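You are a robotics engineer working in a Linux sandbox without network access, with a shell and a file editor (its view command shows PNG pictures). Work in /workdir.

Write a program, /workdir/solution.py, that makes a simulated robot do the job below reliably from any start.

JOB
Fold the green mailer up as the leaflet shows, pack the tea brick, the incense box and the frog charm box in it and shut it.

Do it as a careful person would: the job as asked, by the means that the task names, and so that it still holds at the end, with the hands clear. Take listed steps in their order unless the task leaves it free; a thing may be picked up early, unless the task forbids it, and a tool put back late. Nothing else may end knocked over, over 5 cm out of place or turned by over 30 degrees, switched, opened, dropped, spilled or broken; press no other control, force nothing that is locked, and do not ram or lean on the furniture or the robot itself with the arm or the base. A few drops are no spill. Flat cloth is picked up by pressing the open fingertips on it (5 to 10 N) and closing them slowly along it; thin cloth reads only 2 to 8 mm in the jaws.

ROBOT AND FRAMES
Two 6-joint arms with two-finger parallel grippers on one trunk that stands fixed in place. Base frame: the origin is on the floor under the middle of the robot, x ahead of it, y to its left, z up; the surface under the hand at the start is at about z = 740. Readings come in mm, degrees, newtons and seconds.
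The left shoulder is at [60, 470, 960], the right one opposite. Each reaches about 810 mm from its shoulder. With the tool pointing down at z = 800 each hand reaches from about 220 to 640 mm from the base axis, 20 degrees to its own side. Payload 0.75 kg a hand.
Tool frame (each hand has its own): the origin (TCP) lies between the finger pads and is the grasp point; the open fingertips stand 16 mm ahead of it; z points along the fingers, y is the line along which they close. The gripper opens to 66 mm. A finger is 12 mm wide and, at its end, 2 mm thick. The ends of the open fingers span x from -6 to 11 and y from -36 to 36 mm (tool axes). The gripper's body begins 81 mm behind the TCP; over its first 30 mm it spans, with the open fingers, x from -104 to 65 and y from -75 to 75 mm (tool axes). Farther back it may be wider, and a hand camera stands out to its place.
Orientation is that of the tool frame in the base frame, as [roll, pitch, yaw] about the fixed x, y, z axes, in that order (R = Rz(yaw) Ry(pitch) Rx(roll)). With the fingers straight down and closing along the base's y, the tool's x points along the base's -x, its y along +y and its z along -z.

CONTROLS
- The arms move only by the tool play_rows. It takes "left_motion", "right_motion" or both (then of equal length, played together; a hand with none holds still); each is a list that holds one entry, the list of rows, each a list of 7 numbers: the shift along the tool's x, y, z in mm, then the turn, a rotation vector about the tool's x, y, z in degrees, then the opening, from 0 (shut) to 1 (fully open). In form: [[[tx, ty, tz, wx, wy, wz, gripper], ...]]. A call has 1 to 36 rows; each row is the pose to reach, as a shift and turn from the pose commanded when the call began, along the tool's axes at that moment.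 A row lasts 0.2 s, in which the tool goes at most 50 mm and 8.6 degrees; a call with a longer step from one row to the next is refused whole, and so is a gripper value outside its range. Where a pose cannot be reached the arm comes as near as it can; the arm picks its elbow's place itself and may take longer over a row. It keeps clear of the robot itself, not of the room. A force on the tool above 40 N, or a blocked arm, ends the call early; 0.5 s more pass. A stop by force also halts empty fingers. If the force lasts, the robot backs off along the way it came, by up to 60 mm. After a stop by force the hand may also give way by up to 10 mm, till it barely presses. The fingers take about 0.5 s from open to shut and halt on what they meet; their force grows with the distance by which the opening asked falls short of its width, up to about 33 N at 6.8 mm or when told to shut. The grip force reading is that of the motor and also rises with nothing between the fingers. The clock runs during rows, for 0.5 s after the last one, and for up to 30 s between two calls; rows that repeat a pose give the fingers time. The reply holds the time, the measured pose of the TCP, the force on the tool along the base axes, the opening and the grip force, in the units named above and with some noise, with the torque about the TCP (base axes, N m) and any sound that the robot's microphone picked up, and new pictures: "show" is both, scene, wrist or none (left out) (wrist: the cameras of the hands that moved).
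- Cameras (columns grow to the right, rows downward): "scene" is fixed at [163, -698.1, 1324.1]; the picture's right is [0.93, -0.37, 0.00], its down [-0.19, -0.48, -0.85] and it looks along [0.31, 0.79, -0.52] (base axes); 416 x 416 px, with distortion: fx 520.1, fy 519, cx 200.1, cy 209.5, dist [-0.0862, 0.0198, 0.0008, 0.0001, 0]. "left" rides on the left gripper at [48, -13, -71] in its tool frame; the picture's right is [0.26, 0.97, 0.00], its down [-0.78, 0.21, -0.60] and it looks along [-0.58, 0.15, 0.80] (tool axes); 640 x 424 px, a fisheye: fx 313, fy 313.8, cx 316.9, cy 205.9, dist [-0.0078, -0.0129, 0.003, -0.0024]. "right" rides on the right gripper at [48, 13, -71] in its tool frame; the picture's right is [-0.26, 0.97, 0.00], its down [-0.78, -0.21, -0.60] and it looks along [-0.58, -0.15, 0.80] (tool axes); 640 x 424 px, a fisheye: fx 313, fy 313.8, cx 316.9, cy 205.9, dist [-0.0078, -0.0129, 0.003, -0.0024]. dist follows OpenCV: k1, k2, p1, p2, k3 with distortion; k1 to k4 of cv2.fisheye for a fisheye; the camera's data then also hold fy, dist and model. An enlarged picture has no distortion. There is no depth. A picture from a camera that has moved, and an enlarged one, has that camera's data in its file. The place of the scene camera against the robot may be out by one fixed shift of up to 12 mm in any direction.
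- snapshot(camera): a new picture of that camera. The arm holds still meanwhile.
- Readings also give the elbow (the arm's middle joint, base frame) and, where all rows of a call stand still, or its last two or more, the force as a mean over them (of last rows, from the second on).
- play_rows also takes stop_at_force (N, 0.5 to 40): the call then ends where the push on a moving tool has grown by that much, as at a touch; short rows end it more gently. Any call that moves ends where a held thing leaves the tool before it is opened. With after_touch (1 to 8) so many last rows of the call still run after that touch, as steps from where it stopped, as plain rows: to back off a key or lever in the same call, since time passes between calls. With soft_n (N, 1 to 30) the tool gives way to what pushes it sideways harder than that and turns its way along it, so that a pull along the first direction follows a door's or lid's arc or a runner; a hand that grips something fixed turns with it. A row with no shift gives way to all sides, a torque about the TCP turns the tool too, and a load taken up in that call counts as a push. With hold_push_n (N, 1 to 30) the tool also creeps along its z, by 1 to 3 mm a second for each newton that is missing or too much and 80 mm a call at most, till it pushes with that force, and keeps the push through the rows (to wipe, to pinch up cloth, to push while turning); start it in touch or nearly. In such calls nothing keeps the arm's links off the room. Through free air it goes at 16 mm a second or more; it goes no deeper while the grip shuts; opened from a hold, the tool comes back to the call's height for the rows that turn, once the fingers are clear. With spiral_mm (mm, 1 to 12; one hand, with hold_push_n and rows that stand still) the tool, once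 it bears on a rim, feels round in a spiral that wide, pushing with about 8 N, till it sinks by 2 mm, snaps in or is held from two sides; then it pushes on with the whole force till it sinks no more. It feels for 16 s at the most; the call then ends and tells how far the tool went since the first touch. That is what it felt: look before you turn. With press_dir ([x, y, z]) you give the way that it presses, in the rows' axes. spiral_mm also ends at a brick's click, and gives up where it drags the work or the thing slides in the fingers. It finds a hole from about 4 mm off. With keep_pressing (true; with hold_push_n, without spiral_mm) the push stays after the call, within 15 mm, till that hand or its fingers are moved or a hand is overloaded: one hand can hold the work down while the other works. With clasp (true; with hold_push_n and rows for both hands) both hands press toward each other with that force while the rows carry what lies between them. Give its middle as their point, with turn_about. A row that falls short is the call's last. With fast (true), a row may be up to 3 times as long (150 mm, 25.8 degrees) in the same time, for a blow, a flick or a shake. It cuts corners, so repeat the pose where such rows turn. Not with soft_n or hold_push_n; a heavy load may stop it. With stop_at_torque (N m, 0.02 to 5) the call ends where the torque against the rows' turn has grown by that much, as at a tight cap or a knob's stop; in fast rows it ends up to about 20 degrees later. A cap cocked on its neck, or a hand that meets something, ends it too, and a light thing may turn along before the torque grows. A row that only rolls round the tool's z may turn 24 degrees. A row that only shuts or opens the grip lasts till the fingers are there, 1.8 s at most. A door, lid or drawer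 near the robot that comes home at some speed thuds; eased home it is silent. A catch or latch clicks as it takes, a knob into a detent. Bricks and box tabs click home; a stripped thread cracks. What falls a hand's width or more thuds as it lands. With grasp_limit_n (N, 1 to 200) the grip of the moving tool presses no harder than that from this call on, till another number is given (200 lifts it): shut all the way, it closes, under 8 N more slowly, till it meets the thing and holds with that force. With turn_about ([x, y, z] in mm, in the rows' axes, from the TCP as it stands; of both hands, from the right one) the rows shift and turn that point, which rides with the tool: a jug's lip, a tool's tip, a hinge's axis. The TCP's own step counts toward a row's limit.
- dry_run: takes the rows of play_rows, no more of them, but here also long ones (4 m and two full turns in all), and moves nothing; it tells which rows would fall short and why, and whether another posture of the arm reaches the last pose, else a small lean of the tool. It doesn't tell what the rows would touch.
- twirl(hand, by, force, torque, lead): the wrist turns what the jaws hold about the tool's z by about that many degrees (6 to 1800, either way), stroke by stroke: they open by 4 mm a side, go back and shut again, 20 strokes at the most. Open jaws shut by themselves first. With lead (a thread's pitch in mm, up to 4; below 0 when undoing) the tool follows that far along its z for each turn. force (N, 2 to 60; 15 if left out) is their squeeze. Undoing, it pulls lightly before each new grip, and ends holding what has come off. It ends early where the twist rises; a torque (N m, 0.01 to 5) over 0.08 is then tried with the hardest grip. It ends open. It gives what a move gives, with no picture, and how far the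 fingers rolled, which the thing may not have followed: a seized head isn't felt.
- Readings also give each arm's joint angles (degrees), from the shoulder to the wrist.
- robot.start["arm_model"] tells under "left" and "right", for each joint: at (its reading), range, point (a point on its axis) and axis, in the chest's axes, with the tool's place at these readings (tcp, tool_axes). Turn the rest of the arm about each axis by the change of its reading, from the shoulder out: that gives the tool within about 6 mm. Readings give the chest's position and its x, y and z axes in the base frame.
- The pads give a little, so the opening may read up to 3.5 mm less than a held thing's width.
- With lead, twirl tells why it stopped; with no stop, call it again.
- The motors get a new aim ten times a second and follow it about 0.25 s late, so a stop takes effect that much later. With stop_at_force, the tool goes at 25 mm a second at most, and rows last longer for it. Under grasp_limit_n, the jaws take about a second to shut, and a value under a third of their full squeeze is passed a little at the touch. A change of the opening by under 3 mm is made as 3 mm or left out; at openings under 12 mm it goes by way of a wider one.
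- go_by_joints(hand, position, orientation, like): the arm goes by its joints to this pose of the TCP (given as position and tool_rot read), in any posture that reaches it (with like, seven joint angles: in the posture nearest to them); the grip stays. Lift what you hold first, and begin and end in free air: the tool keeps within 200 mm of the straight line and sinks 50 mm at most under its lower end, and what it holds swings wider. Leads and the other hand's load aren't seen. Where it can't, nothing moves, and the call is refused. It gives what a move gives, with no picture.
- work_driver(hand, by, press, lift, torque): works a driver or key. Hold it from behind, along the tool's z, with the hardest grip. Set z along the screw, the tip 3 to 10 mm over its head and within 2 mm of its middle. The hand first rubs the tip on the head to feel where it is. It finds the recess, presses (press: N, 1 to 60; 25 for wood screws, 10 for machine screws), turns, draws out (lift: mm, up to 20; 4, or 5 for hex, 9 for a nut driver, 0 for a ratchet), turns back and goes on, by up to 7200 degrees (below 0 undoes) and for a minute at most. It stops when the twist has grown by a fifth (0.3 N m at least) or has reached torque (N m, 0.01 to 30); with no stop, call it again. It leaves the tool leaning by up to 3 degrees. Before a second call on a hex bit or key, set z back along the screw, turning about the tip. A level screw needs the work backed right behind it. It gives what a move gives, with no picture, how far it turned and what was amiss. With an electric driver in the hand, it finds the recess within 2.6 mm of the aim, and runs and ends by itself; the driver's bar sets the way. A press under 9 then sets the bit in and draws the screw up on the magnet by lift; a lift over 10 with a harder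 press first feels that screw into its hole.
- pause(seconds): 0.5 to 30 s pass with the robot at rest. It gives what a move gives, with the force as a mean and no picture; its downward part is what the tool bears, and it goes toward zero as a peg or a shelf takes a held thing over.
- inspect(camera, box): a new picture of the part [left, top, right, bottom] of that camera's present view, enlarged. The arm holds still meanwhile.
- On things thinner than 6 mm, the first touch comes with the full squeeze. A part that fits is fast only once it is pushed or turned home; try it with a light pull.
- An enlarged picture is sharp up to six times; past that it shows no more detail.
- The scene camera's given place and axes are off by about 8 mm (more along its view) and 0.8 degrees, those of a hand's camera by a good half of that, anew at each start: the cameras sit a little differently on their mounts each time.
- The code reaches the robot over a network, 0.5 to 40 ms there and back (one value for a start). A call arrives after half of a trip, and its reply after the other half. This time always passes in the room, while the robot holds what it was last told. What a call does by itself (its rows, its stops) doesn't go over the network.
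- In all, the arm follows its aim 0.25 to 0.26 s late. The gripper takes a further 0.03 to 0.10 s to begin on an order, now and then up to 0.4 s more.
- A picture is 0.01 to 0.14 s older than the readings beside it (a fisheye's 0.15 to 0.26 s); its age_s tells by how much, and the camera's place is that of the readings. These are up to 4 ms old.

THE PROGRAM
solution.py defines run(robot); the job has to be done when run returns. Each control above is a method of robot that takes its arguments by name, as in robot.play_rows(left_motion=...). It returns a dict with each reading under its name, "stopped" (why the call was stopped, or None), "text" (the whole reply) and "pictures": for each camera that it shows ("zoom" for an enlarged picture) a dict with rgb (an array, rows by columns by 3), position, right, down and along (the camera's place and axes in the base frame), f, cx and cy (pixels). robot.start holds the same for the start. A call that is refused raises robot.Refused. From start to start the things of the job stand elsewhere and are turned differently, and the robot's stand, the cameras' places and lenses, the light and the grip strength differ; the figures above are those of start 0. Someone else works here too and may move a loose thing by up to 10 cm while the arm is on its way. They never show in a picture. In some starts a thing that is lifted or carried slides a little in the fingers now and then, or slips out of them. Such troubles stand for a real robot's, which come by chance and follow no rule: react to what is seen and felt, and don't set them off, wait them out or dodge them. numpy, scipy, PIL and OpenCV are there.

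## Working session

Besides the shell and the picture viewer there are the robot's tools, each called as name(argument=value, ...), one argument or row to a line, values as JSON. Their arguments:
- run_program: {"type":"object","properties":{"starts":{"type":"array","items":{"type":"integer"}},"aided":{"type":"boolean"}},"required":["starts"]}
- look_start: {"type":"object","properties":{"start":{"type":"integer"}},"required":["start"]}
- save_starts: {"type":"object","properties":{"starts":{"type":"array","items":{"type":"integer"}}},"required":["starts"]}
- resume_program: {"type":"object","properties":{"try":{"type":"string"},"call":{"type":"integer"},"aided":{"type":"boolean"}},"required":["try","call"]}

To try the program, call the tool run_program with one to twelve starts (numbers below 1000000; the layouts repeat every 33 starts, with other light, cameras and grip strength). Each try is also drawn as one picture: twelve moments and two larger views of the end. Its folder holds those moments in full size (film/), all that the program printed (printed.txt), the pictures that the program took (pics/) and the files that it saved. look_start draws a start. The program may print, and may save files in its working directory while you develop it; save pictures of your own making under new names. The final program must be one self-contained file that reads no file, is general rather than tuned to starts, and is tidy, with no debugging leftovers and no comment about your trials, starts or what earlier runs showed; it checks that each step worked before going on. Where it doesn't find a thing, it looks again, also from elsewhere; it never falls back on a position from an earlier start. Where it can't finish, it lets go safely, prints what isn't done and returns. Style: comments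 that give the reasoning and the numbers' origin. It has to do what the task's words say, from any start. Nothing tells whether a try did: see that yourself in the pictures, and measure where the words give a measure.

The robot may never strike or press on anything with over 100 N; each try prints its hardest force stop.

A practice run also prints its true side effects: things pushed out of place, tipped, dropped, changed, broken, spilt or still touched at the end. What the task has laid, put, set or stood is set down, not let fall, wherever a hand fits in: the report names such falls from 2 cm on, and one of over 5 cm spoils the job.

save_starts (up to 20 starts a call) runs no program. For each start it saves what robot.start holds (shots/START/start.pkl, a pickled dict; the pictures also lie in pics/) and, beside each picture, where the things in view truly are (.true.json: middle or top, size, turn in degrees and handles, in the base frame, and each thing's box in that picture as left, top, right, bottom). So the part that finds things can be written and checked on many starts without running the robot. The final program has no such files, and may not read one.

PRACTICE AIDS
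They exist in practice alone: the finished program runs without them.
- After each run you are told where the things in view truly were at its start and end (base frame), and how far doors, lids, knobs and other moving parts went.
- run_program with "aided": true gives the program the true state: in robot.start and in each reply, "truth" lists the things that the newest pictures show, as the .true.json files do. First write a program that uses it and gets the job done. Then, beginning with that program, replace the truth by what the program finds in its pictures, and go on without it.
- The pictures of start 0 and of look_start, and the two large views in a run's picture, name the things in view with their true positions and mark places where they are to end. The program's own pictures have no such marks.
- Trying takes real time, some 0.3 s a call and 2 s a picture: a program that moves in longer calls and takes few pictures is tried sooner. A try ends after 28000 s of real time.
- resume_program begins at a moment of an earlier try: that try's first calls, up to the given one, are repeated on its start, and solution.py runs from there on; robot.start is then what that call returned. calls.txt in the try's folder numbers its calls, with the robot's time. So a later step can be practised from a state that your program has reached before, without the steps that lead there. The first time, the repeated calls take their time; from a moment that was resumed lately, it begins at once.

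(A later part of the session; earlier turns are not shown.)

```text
truly, parts that move: green mailer right inner wall turns from 90 (shut) to 0 (open) degrees: -0 at the start, -0 to 111.5 on the way, 85.1 at the end; green mailer right wall top turns from 90 (shut) to 0 (open) degrees: -0 at the start, -0.2 to 98.8 on the way, 94.3 at the end; green mailer right outer wall turns from 90 (shut) to 0 (open) degrees: -0 at the start, -0.3 to 90.4 on the way, 89.6 at the end; green mailer right back ear turns from 90 (shut) to 0 (open) degrees: 0 at the start, -31.7 to 172 on the way, 89.5 at the end; green mailer right front ear turns from 90 (shut) to 0 (open) degrees: -0 at the start, -27.8 to 171.7 on the way, 89.4 at the end; green mailer right lid wing turns from 90 (shut) to 0 (open) degrees: 0 at the start, -1.3 to 168.5 on the way, 92 at the end; green mailer left front ear turns from 90 (shut) to 0 (open) degrees: -0 at the start, -27.8 to 172 on the way, 89.4 at the end; green mailer left outer wall turns from 90 (shut) to 0 (open) degrees: -0 at the start, -0 to 90.6 on the way, 89.6 at the end
The mailer is folded, packed and shut.

start 297021: the program ran to its end; ended at 1932 s after 660 calls; force stops 0; side effects: none; picture: runs/146_start297021/film.png
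truly, at the start (base frame, mm): green mailer middle [312.0, 101.0, 741.0], turned -119.0 degrees; tea brick middle [530.0, 280.0, 748.0], turned 147.0 degrees; green mailer inside top [315.0, 99.0, 743.0], turned -119.0 degrees; incense box middle [390.0, -233.0, 748.0], turned -118.0 degrees; frog charm box middle [506.0, -216.0, 748.0], turned -59.0 degrees; green mailer left wall top middle [388.0, 241.0, 741.0], turned to -0.0 degrees (shut 90.0, open 0.0); green mailer left outer wall middle [370.0, 208.0, 741.0], turned to -0.0 degrees (shut 90.0, open 0.0); green mailer left inner wall middle [405.0, 272.0, 741.0], turned to -0.0 degrees (shut 90.0, open 0.0); green mailer left front ear middle [291.0, 235.0, 741.0], turned to -0.0 degrees (shut 90.0, open 0.0); green mailer left back ear middle [436.0, 156.0, 741.0], turned to 0.0 degrees (shut 90.0, open 0.0); green mailer right back ear middle [332.0, -32.0, 741.0], turned to 0.0 degrees (shut 90.0, open 0.0); green mailer right lid wing middle [408.0, -67.0, 741.0], turned to 0.0 degrees (shut 90.0, open 0.0); green mailer right wall top middle [235.0, -38.0, 741.0], turned to -0.0 degrees (shut 90.0, open 0.0); green mailer right outer wall middle [253.0, -6.0, 741.0], turned to -0.0 degrees (shut 90.0, open 0.0); green mailer right inner wall middle [218.0, -69.0, 741.0], turned to -0.0 degrees (shut 90.0, open 0.0); green mailer front wall middle [238.0, 142.0, 741.0], turned to 0.0 degrees (shut 90.0, open 0.0)
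truly, at the end (base frame, mm): green mailer right wall top middle [402.0, -84.0, 808.0], turned to 94.6 degrees (shut 90.0, open 0.0); green mailer left wall top middle [396.0, 86.0, 808.0], turned to 94.8 degrees (shut 90.0, open 0.0); green mailer right outer wall middle [402.0, -88.0, 775.0], turned to 89.6 degrees (shut 90.0, open 0.0); green mailer left outer wall middle [396.0, 89.0, 775.0], turned to 89.6 degrees (shut 90.0, open 0.0); green mailer right lid wing middle [403.0, -74.0, 782.0], turned to 94.9 degrees (shut 90.0, open 0.0); green mailer left lid wing middle [398.0, 78.0, 782.0], turned to 91.0 degrees (shut 90.0, open 0.0); green mailer right inner wall middle [402.0, -80.0, 775.0], turned to 84.8 degrees (shut 90.0, open 0.0); green mailer left inner wall middle [396.0, 82.0, 775.0], turned to 84.6 degrees (shut 90.0, open 0.0); green mailer lid middle [399.0, 1.0, 806.0], turned to 91.5 degrees (shut 90.0, open 0.0); green mailer front wall middle [348.0, -1.0, 775.0], turned to 89.2 degrees (shut 90.0, open 0.0); green mailer tuck flap middle [351.0, -1.0, 774.0], turned to 88.1 degrees (shut 90.0, open 0.0); green mailer back wall middle [449.0, 3.0, 775.0], turned to 91.1 degrees (shut 90.0, open 0.0); small yellow cup middle [310.0, -450.0, 759.0], turned -90.0 degrees; small teal cup middle [400.0, -450.0, 759.0], turned -90.0 degrees; small white cup middle [490.0, -450.0, 759.0], turned -90.0 degrees; stepped side middle [425.0, -540.0, 811.0], turned -90.0 degrees
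truly, parts that move: green mailer left wall top turns from 90 (shut) to 0 (open) degrees: -0 at the start, -0.4 to 105.2 on the way, 94.8 at the end; green mailer left outer wall turns from 90 (shut) to 0 (open) degrees: -0 at the start, -0.1 to 91 on the way, 89.6 at the end; green mailer left inner wall turns from 90 (shut) to 0 (open) degrees: -0 at the start, -0 to 112.8 on the way, 84.6 at the end; green mailer left front ear turns from 90 (shut) to 0 (open) degrees: -0 at the start, -25.4 to 172 on the way, 89.4 at the end; green mailer left back ear turns from 90 (shut) to 0 (open) degrees: 0 at the start, -29.3 to 172 on the way, 89.5 at the end; green mailer right back ear turns from 90 (shut) to 0 (open) degrees: 0 at the start, -29.3 to 171.5 on the way, 89.5 at the end; green mailer right lid wing turns from 90 (shut) to 0 (open) degrees: 0 at the start, 0 to 168.1 on the way, 94.9 at the end; green mailer right wall top turns from 90 (shut) to 0 (open) degrees: -0 at the start, -0.1 to 105.2 on the way, 94.6 at the end
The mailer is folded, packed and shut.

start 330028: the program ran to its end; ended at 2098 s after 730 calls; force stops 0; side effects: none; picture: runs/146_start330028/film.png
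truly, at the start (base frame, mm): green mailer middle [334.0, 52.0, 741.0], turned -87.0 degrees; tea brick middle [481.0, 293.0, 748.0], turned -70.0 degrees; green mailer inside top [338.0, 52.0, 743.0], turned -87.0 degrees; incense box middle [513.0, -136.0, 748.0], turned 24.0 degrees; frog charm box middle [485.0, -242.0, 748.0], turned 136.0 degrees; green mailer left back ear middle [412.0, 163.0, 741.0], turned to 0.0 degrees (shut 90.0, open 0.0); green mailer left outer wall middle [329.0, 174.0, 741.0], turned to -0.0 degrees (shut 90.0, open 0.0); green mailer left wall top middle [327.0, 211.0, 741.0], turned to -0.0 degrees (shut 90.0, open 0.0); green mailer left inner wall middle [325.0, 247.0, 741.0], turned to -0.0 degrees (shut 90.0, open 0.0); green mailer right inner wall middle [343.0, -143.0, 741.0], turned to -0.0 degrees (shut 90.0, open 0.0); green mailer right wall top middle [341.0, -107.0, 741.0], turned to -0.0 degrees (shut 90.0, open 0.0); green mailer left lid wing middle [495.0, 161.0, 741.0], turned to 0.0 degrees (shut 90.0, open 0.0); green mailer left front ear middle [247.0, 155.0, 741.0], turned to -0.0 degrees (shut 90.0, open 0.0); green mailer right outer wall middle [339.0, -70.0, 741.0], turned to -0.0 degrees (shut 90.0, open 0.0); green mailer back wall middle [418.0, 56.0, 741.0], turned to -0.0 degrees (shut 90.0, open 0.0); green mailer right back ear middle [421.0, -51.0, 741.0], turned to 0.0 degrees (shut 90.0, open 0.0)
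truly, at the end (base frame, mm): green mailer left wall top middle [412.0, 79.0, 808.0], turned to 94.8 degrees (shut 90.0, open 0.0); green mailer right wall top middle [407.0, -91.0, 809.0], turned to 89.9 degrees (shut 90.0, open 0.0); green mailer left outer wall middle [412.0, 82.0, 775.0], turned to 89.6 degrees (shut 90.0, open 0.0); green mailer left lid wing middle [414.0, 70.0, 782.0], turned to 91.5 degrees (shut 90.0, open 0.0); green mailer left inner wall middle [412.0, 75.0, 775.0], turned to 84.6 degrees (shut 90.0, open 0.0); green mailer right outer wall middle [407.0, -95.0, 775.0], turned to 89.6 degrees (shut 90.0, open 0.0); green mailer right lid wing middle [410.0, -82.0, 782.0], turned to 92.7 degrees (shut 90.0, open 0.0); green mailer right inner wall middle [407.0, -87.0, 776.0], turned to 89.5 degrees (shut 90.0, open 0.0); green mailer lid middle [410.0, -6.0, 806.0], turned to 91.5 degrees (shut 90.0, open 0.0); green mailer front wall middle [359.0, -5.0, 775.0], turned to 89.2 degrees (shut 90.0, open 0.0); green mailer tuck flap middle [362.0, -5.0, 774.0], turned to 88.1 degrees (shut 90.0, open 0.0); green mailer back wall middle [459.0, -7.0, 775.0], turned to 91.1 degrees (shut 90.0, open 0.0); small teal cup middle [400.0, -450.0, 759.0], turned -90.0 degrees; small yellow cup middle [310.0, -450.0, 759.0], turned -90.0 degrees; small white cup middle [490.0, -450.0, 759.0], turned -90.0 degrees; stepped side middle [425.0, -540.0, 811.0], turned -90.0 degrees
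truly, parts that move: green mailer left back ear turns from 90 (shut) to 0 (open) degrees: 0 at the start, -28.2 to 172 on the way, 89.5 at the end; green mailer left outer wall turns from 90 (shut) to 0 (open) degrees: -0 at the start, -0.2 to 90.4 on the way, 89.6 at the end; green mailer left wall top turns from 90 (shut) to 0 (open) degrees: -0 at the start, -0.4 to 104.5 on the way, 94.8 at the end; green mailer left inner wall turns from 90 (shut) to 0 (open) degrees: -0 at the start, -0 to 112 on the way, 84.6 at the end; green mailer right inner wall turns from 90 (shut) to 0 (open) degrees: -0 at the start, -0 to 111.7 on the way, 89.5 at the end; green mailer right wall top turns from 90 (shut) to 0 (open) degrees: -0 at the start, -0.1 to 99.1 on the way, 89.9 at the end; green mailer left lid wing turns from 90 (shut) to 0 (open) degrees: 0 at the start, 0 to 172 on the way, 91.5 at the end; green mailer left front ear turns from 90 (shut) to 0 (open) degrees: -0 at the start, -29.9 to 169.9 on the way, 89.4 at the end
The mailer is folded, packed and shut.

start 363029: the program ran to its end; ended at 1997 s after 684 calls; force stops 0; side effects: none; picture: runs/146_start363029/film.png
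truly, at the start (base frame, mm): green mailer middle [355.0, -64.0, 741.0], turned -130.0 degrees; tea brick middle [488.0, 185.0, 748.0], turned 100.0 degrees; green mailer inside top [358.0, -67.0, 743.0], turned -130.0 degrees; incense box middle [417.0, -330.0, 748.0], turned 8.0 degrees; frog charm box middle [538.0, -345.0, 748.0], turned -56.0 degrees; green mailer right lid wing middle [417.0, -248.0, 741.0], turned to 0.0 degrees (shut 90.0, open 0.0); green mailer right back ear middle [350.0, -199.0, 741.0], turned to 0.0 degrees (shut 90.0, open 0.0); green mailer right inner wall middle [230.0, -214.0, 741.0], turned to -0.0 degrees (shut 90.0, open 0.0); green mailer right wall top middle [253.0, -186.0, 741.0], turned to -0.0 degrees (shut 90.0, open 0.0); green mailer right outer wall middle [277.0, -158.0, 741.0], turned to -0.0 degrees (shut 90.0, open 0.0); green mailer left front ear middle [360.0, 71.0, 741.0], turned to -0.0 degrees (shut 90.0, open 0.0); green mailer front wall middle [291.0, -10.0, 741.0], turned to 0.0 degrees (shut 90.0, open 0.0); green mailer lid middle [483.0, -171.0, 741.0], turned to -0.0 degrees (shut 90.0, open 0.0); green mailer back wall middle [420.0, -118.0, 741.0], turned to -0.0 degrees (shut 90.0, open 0.0); green mailer tuck flap middle [543.0, -221.0, 741.0], turned to -0.0 degrees (shut 90.0, open 0.0); green mailer left outer wall middle [433.0, 29.0, 741.0], turned to -0.0 degrees (shut 90.0, open 0.0)
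truly, at the end (base frame, mm): green mailer right wall top middle [408.0, -90.0, 808.0], turned to 94.8 degrees (shut 90.0, open 0.0); green mailer left wall top middle [403.0, 80.0, 808.0], turned to 90.7 degrees (shut 90.0, open 0.0); green mailer right outer wall middle [408.0, -93.0, 775.0], turned to 89.6 degrees (shut 90.0, open 0.0); green mailer right lid wing middle [410.0, -80.0, 782.0], turned to 94.8 degrees (shut 90.0, open 0.0); green mailer right inner wall middle [408.0, -86.0, 775.0], turned to 84.5 degrees (shut 90.0, open 0.0); green mailer left outer wall middle [403.0, 84.0, 775.0], turned to 89.6 degrees (shut 90.0, open 0.0); green mailer left lid wing middle [405.0, 72.0, 782.0], turned to 89.5 degrees (shut 90.0, open 0.0); green mailer left inner wall middle [403.0, 76.0, 776.0], turned to 88.6 degrees (shut 90.0, open 0.0); green mailer lid middle [406.0, -5.0, 806.0], turned to 91.5 degrees (shut 90.0, open 0.0); green mailer front wall middle [355.0, -6.0, 775.0], turned to 89.2 degrees (shut 90.0, open 0.0); green mailer tuck flap middle [358.0, -6.0, 774.0], turned to 88.1 degrees (shut 90.0, open 0.0); green mailer back wall middle [455.0, -3.0, 775.0], turned to 91.1 degrees (shut 90.0, open 0.0); white mug lid middle [345.0, 440.0, 755.0], turned -90.0 degrees; clear cover middle [490.0, 515.0, 796.0], turned -90.0 degrees; steel infuser middle [345.0, 530.0, 760.0], turned -90.0 degrees; small yellow cup middle [360.0, -550.0, 759.0], turned -90.0 degrees
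truly, parts that move: green mailer right lid wing turns from 90 (shut) to 0 (open) degrees: 0 at the start, 0 to 166.2 on the way, 94.8 at the end; green mailer right back ear turns from 90 (shut) to 0 (open) degrees: 0 at the start, -33.7 to 170.5 on the way, 89.4 at the end; green mailer right inner wall turns from 90 (shut) to 0 (open) degrees: -0 at the start, -0 to 109.7 on the way, 84.5 at the end; green mailer right wall top turns from 90 (shut) to 0 (open) degrees: -0 at the start, -0.2 to 105 on the way, 94.8 at the end; green mailer right outer wall turns from 90 (shut) to 0 (open) degrees: -0 at the start, -0 to 90.4 on the way, 89.6 at the end; green mailer left front ear turns from 90 (shut) to 0 (open) degrees: -0 at the start, -25.8 to 171.4 on the way, 89.4 at the end; green mailer front wall turns from 90 (shut) to 0 (open) degrees: 0 at the start, 0 to 148 on the way, 89.2 at the end; green mailer lid turns from 90 (shut) to 0 (open) degrees: -0 at the start, -2.2 to 91.5 on the way, 91.5 at the end
The mailer is folded, packed and shut.

start 396031: the program ran to its end; ended at 1883 s after 649 calls; force stops 0; side effects: none; picture: runs/146_start396031/film.png
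truly, at the start (base frame, mm): green mailer middle [263.0, -39.0, 741.0], turned -94.0 degrees; tea brick middle [400.0, 332.0, 748.0], turned -1.0 degrees; green mailer inside top [267.0, -39.0, 743.0], turned -94.0 degrees; incense box middle [431.0, -293.0, 748.0], turned -68.0 degrees; frog charm box middle [527.0, -231.0, 748.0], turned 134.0 degrees; green mailer left back ear middle [352.0, 63.0, 741.0], turned to 0.0 degrees (shut 90.0, open 0.0); green mailer left outer wall middle [270.0, 83.0, 741.0], turned to -0.0 degrees (shut 90.0, open 0.0); green mailer left wall top middle [273.0, 120.0, 741.0], turned to -0.0 degrees (shut 90.0, open 0.0); green mailer left lid wing middle [435.0, 52.0, 741.0], turned to 0.0 degrees (shut 90.0, open 0.0); green mailer left inner wall middle [275.0, 155.0, 741.0], turned to -0.0 degrees (shut 90.0, open 0.0); green mailer back wall middle [347.0, -44.0, 741.0], turned to -0.0 degrees (shut 90.0, open 0.0); green mailer left front ear middle [187.0, 73.0, 741.0], turned to -0.0 degrees (shut 90.0, open 0.0); green mailer lid middle [429.0, -49.0, 741.0], turned to -0.0 degrees (shut 90.0, open 0.0); green mailer front wall middle [179.0, -34.0, 741.0], turned to 0.0 degrees (shut 90.0, open 0.0); green mailer tuck flap middle [507.0, -54.0, 741.0], turned to -0.0 degrees (shut 90.0, open 0.0); small teal cup middle [400.0, -450.0, 759.0], turned -90.0 degrees
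truly, at the end (base frame, mm): green mailer left wall top middle [390.0, 89.0, 808.0], turned to 94.8 degrees (shut 90.0, open 0.0); green mailer right wall top middle [393.0, -81.0, 808.0], turned to 94.0 degrees (shut 90.0, open 0.0); green mailer right outer wall middle [393.0, -84.0, 775.0], turned to 89.6 degrees (shut 90.0, open 0.0); green mailer left outer wall middle [390.0, 93.0, 775.0], turned to 89.6 degrees (shut 90.0, open 0.0); green mailer left lid wing middle [392.0, 80.0, 782.0], turned to 92.7 degrees (shut 90.0, open 0.0); green mailer right lid wing middle [395.0, -72.0, 782.0], turned to 91.8 degrees (shut 90.0, open 0.0); green mailer left inner wall middle [390.0, 85.0, 775.0], turned to 84.5 degrees (shut 90.0, open 0.0); green mailer right inner wall middle [393.0, -77.0, 775.0], turned to 85.3 degrees (shut 90.0, open 0.0); green mailer lid middle [392.0, 4.0, 806.0], turned to 91.5 degrees (shut 90.0, open 0.0); green mailer front wall middle [340.0, 3.0, 775.0], turned to 89.2 degrees (shut 90.0, open 0.0); green mailer tuck flap middle [343.0, 3.0, 774.0], turned to 88.1 degrees (shut 90.0, open 0.0); green mailer back wall middle [441.0, 5.0, 775.0], turned to 91.1 degrees (shut 90.0, open 0.0); small teal cup middle [400.0, -450.0, 759.0], turned -90.0 degrees; small yellow cup middle [310.0, -450.0, 759.0], turned -90.0 degrees; small white cup middle [490.0, -450.0, 759.0], turned -90.0 degrees; stepped side middle [425.0, -540.0, 811.0], turned -90.0 degrees
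truly, parts that move: green mailer left back ear turns from 90 (shut) to 0 (open) degrees: 0 at the start, -30.5 to 171 on the way, 89.5 at the end; green mailer left outer wall turns from 90 (shut) to 0 (open) degrees: -0 at the start, -0 to 90.5 on the way, 89.6 at the end; green mailer left wall top turns from 90 (shut) to 0 (open) degrees: -0 at the start, -0.3 to 109.6 on the way, 94.8 at the end; green mailer left lid wing turns from 90 (shut) to 0 (open) degrees: 0 at the start, 0 to 170.6 on the way, 92.7 at the end; green mailer left inner wall turns from 90 (shut) to 0 (open) degrees: -0 at the start, -0 to 112 on the way, 84.5 at the end; green mailer back wall turns from 90 (shut) to 0 (open) degrees: -0 at the start, -0 to 149.6 on the way, 91.1 at the end; green mailer left front ear turns from 90 (shut) to 0 (open) degrees: -0 at the start, -29.1 to 172 on the way, 89.4 at the end; green mailer lid turns from 90 (shut) to 0 (open) degrees: -0 at the start, -2.3 to 91.5 on the way, 91.5 at the end
The mailer is folded, packed and shut.
```

```bash
cd /workdir && cmp solution.py dev/solution_145.py && echo same && wc solution.py && ls && ls dev | head -100 && cat dev/inside.py
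```

```text
same
  2289  16094 125233 solution.py
__pycache__
dev
pics
runs
shots
solution.py
src
start0
tmp
base.py
clear.py
cover.py
cover2.py
ctl.py
d_see_old.py
dbg.py
ds.py
e1.py
e2.py
e3.py
e4.py
e5.py
e6.py
e7.py
e8.py
e9.py
ed.py
eis.py
env.py
env2.py
evc.py
evi.py
evm.py
evs.py
gripmap.py
hold.py
inside.py
itempic.py
itemset.py
itemstat.py
kin.py
lidst.py
mis.py
mk.sh
mkds.py
model.py
opening.py
ops.py
par.sh
prer.py
rect.py
relook.py
retry.py
rimtip.py
rng.py
rolls.py
rolls2.py
sheet.py
sides.sh
solution_124.py
solution_126.py
solution_128.py
solution_134.py
solution_145.py
src_080
src_081
src_087
src_103
src_104
src_104pre
src_108
src_109
src_110
src_115
src_119
src_122
src_123
src_124
src_126
src_128
src_134
src_145
starts.py
tr.sh
tru.py
v.sh
vi.py
vj.py
vw.py
# inside.py run : sheet of the last look into each mailer (the left camera low over it)
import glob,json,sys,numpy as np
from PIL import Image,ImageDraw
ims=[]
for d in sorted(glob.glob(f'/workdir/runs/{sys.argv[1]}_start*')):
    best=None
    for f in sorted(glob.glob(d+'/pics/*_left.json'),key=lambda f:int(f.split('/')[-1].split('_')[0])):
        p=json.load(open(f))['position']
        if abs(p[1])<45 and 935<p[2]<975 and 370<p[0]<440: best=f
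    if best is None: continue
    im=Image.open(best[:-4]+'png').crop((160,40,480,300)); ImageDraw.Draw(im).text((4,4),d[-8:]+' '+best.split('/')[-1],fill='yellow'); ims.append(im)
o=Image.new('RGB',(1280,260*-(-len(ims)//4)))
for k,i in enumerate(ims): o.paste(i,(k%4*320,k//4*260))
o.save('/workdir/tmp/in.png')
```

```bash
cd /workdir && python3 dev/inside.py 146 && ls -d runs/146* && ls runs/146_start132002 && tail -30 runs/146_start132002/printed.txt; python3 -m py_compile solution.py && grep -n "open(\|truth\|pickle\|imwrite\|\.save(" solution.py
```

```text
runs/146_start132002
runs/146_start165004
runs/146_start198009
runs/146_start231011
runs/146_start264014
runs/146_start297021
runs/146_start330028
runs/146_start33023
runs/146_start363029
runs/146_start396031
runs/146_start66006
runs/146_start99000
calls.txt
film
film.png
pics
printed.txt
solution.py
A setback in lifting the front wall: a move was cut short: stopped in row 6 (right hand): the force on the tool passed its limit at 40 N (the readings are from after the stop); the commanded pose is now the measured one.
A setback in lifting the front wall: a move was cut short: stopped in row 8 (right hand): the force on the tool passed its limit at 40 N (the readings are from after the stop); the commanded pose is now the measured one.
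A setback in raising the side walls and rolling them in: the mailer is not where it was.
A setback in sliding the mailer into place: the mailer lies out of reach.
A setback in sliding the mailer into place: the mailer lies out of reach.
Gave up: raising the side walls and rolling them in. Not done: making the side walls, packing the three boxes, shutting the mailer.
```

View /workdir/tmp/in.png

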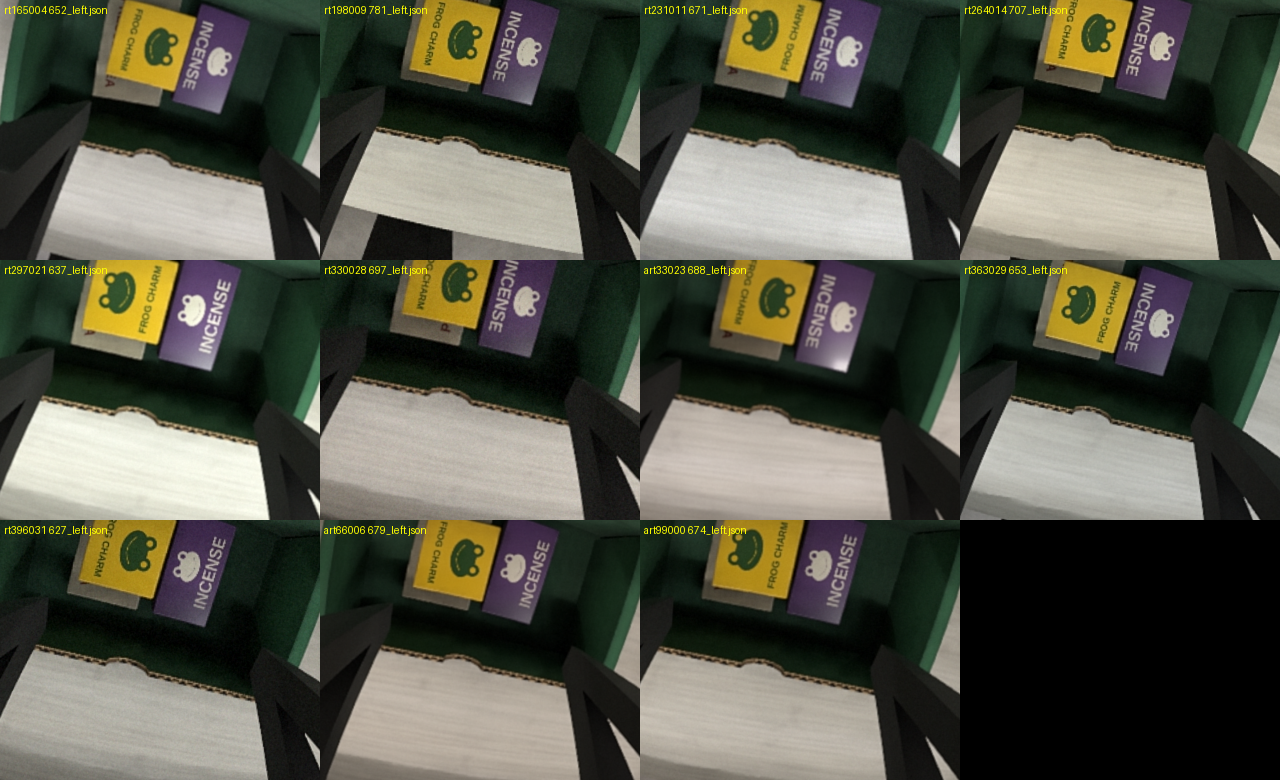

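```bash
cd /workdir && ls runs/146_start99000/film && python3 - <<'E'
import glob
from PIL import Image,ImageDraw
ds=sorted(glob.glob('runs/146_start*'))
o=Image.new('RGB',(1600,1200))
for k,d in enumerate(ds):
    f=sorted(glob.glob(d+'/film/*.png')+glob.glob(d+'/film/*.jpg'))[-1]
    im=Image.open(f).convert('RGB'); im.thumbnail((400,400)); ImageDraw.Draw(im).text((4,20),d[9:]+' '+f.split('/')[-1],fill='red')
    o.paste(im,(k%4*400,k//4*400))
o.save('tmp/end146.png')
E
for d in runs/146_start*; do cmp $d/solution.py solution.py; echo $d: $(tail -1 $d/printed.txt | cut -c1-140); done
```

```text
00_0s.png
01_64s.png
02_116s.png
03_204s.png
04_331s.png
05_468s.png
06_721s.png
07_939s.png
08_1167s.png
09_1456s.png
10_1700s.png
11_2049s.png
runs/146_start132002: Gave up: raising the side walls and rolling them in. Not done: making the side walls, packing the three boxes, shutting the mailer.
runs/146_start165004: The mailer is folded, packed and shut.
runs/146_start198009: The mailer is folded, packed and shut.
runs/146_start231011: The mailer is folded, packed and shut.
runs/146_start264014: The mailer is folded, packed and shut.
runs/146_start297021: The mailer is folded, packed and shut.
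runs/146_start330028: The mailer is folded, packed and shut.
runs/146_start33023: The mailer is folded, packed and shut.
runs/146_start363029: The mailer is folded, packed and shut.
runs/146_start396031: The mailer is folded, packed and shut.
runs/146_start66006: The mailer is folded, packed and shut.
runs/146_start99000: The mailer is folded, packed and shut.
```

View /workdir/tmp/end146.png

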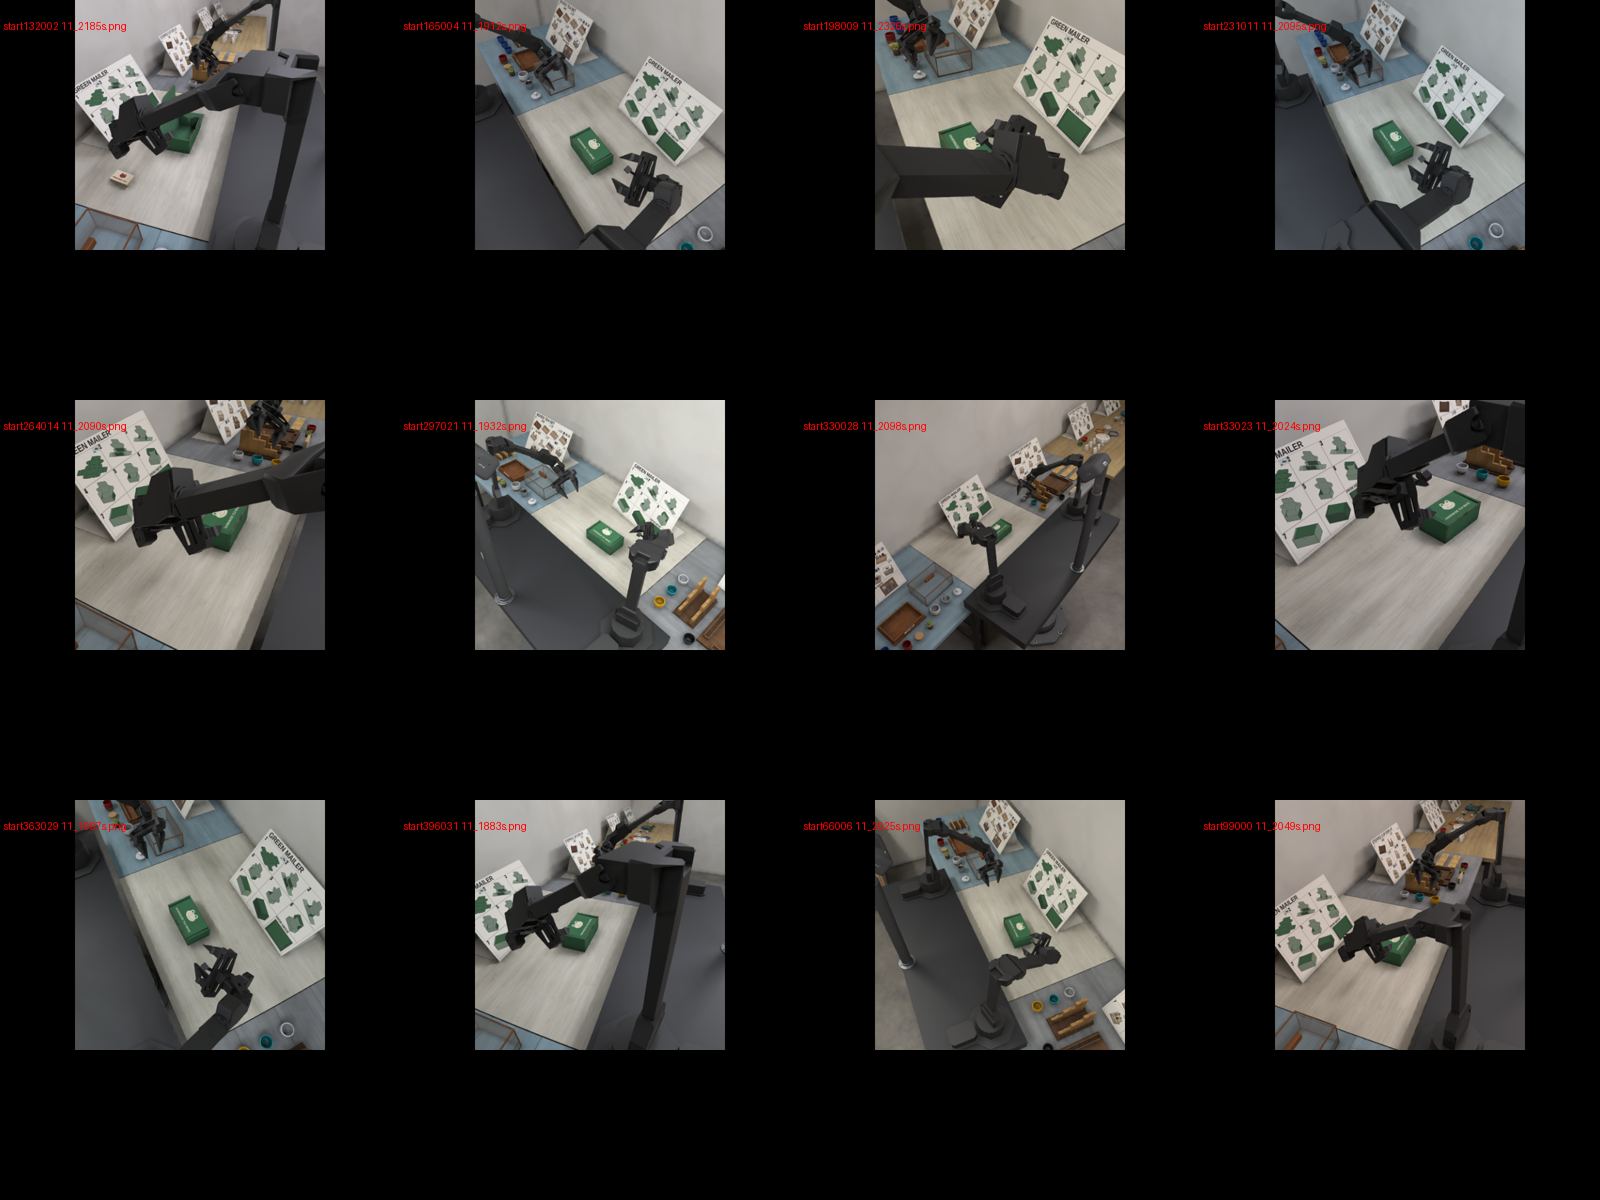

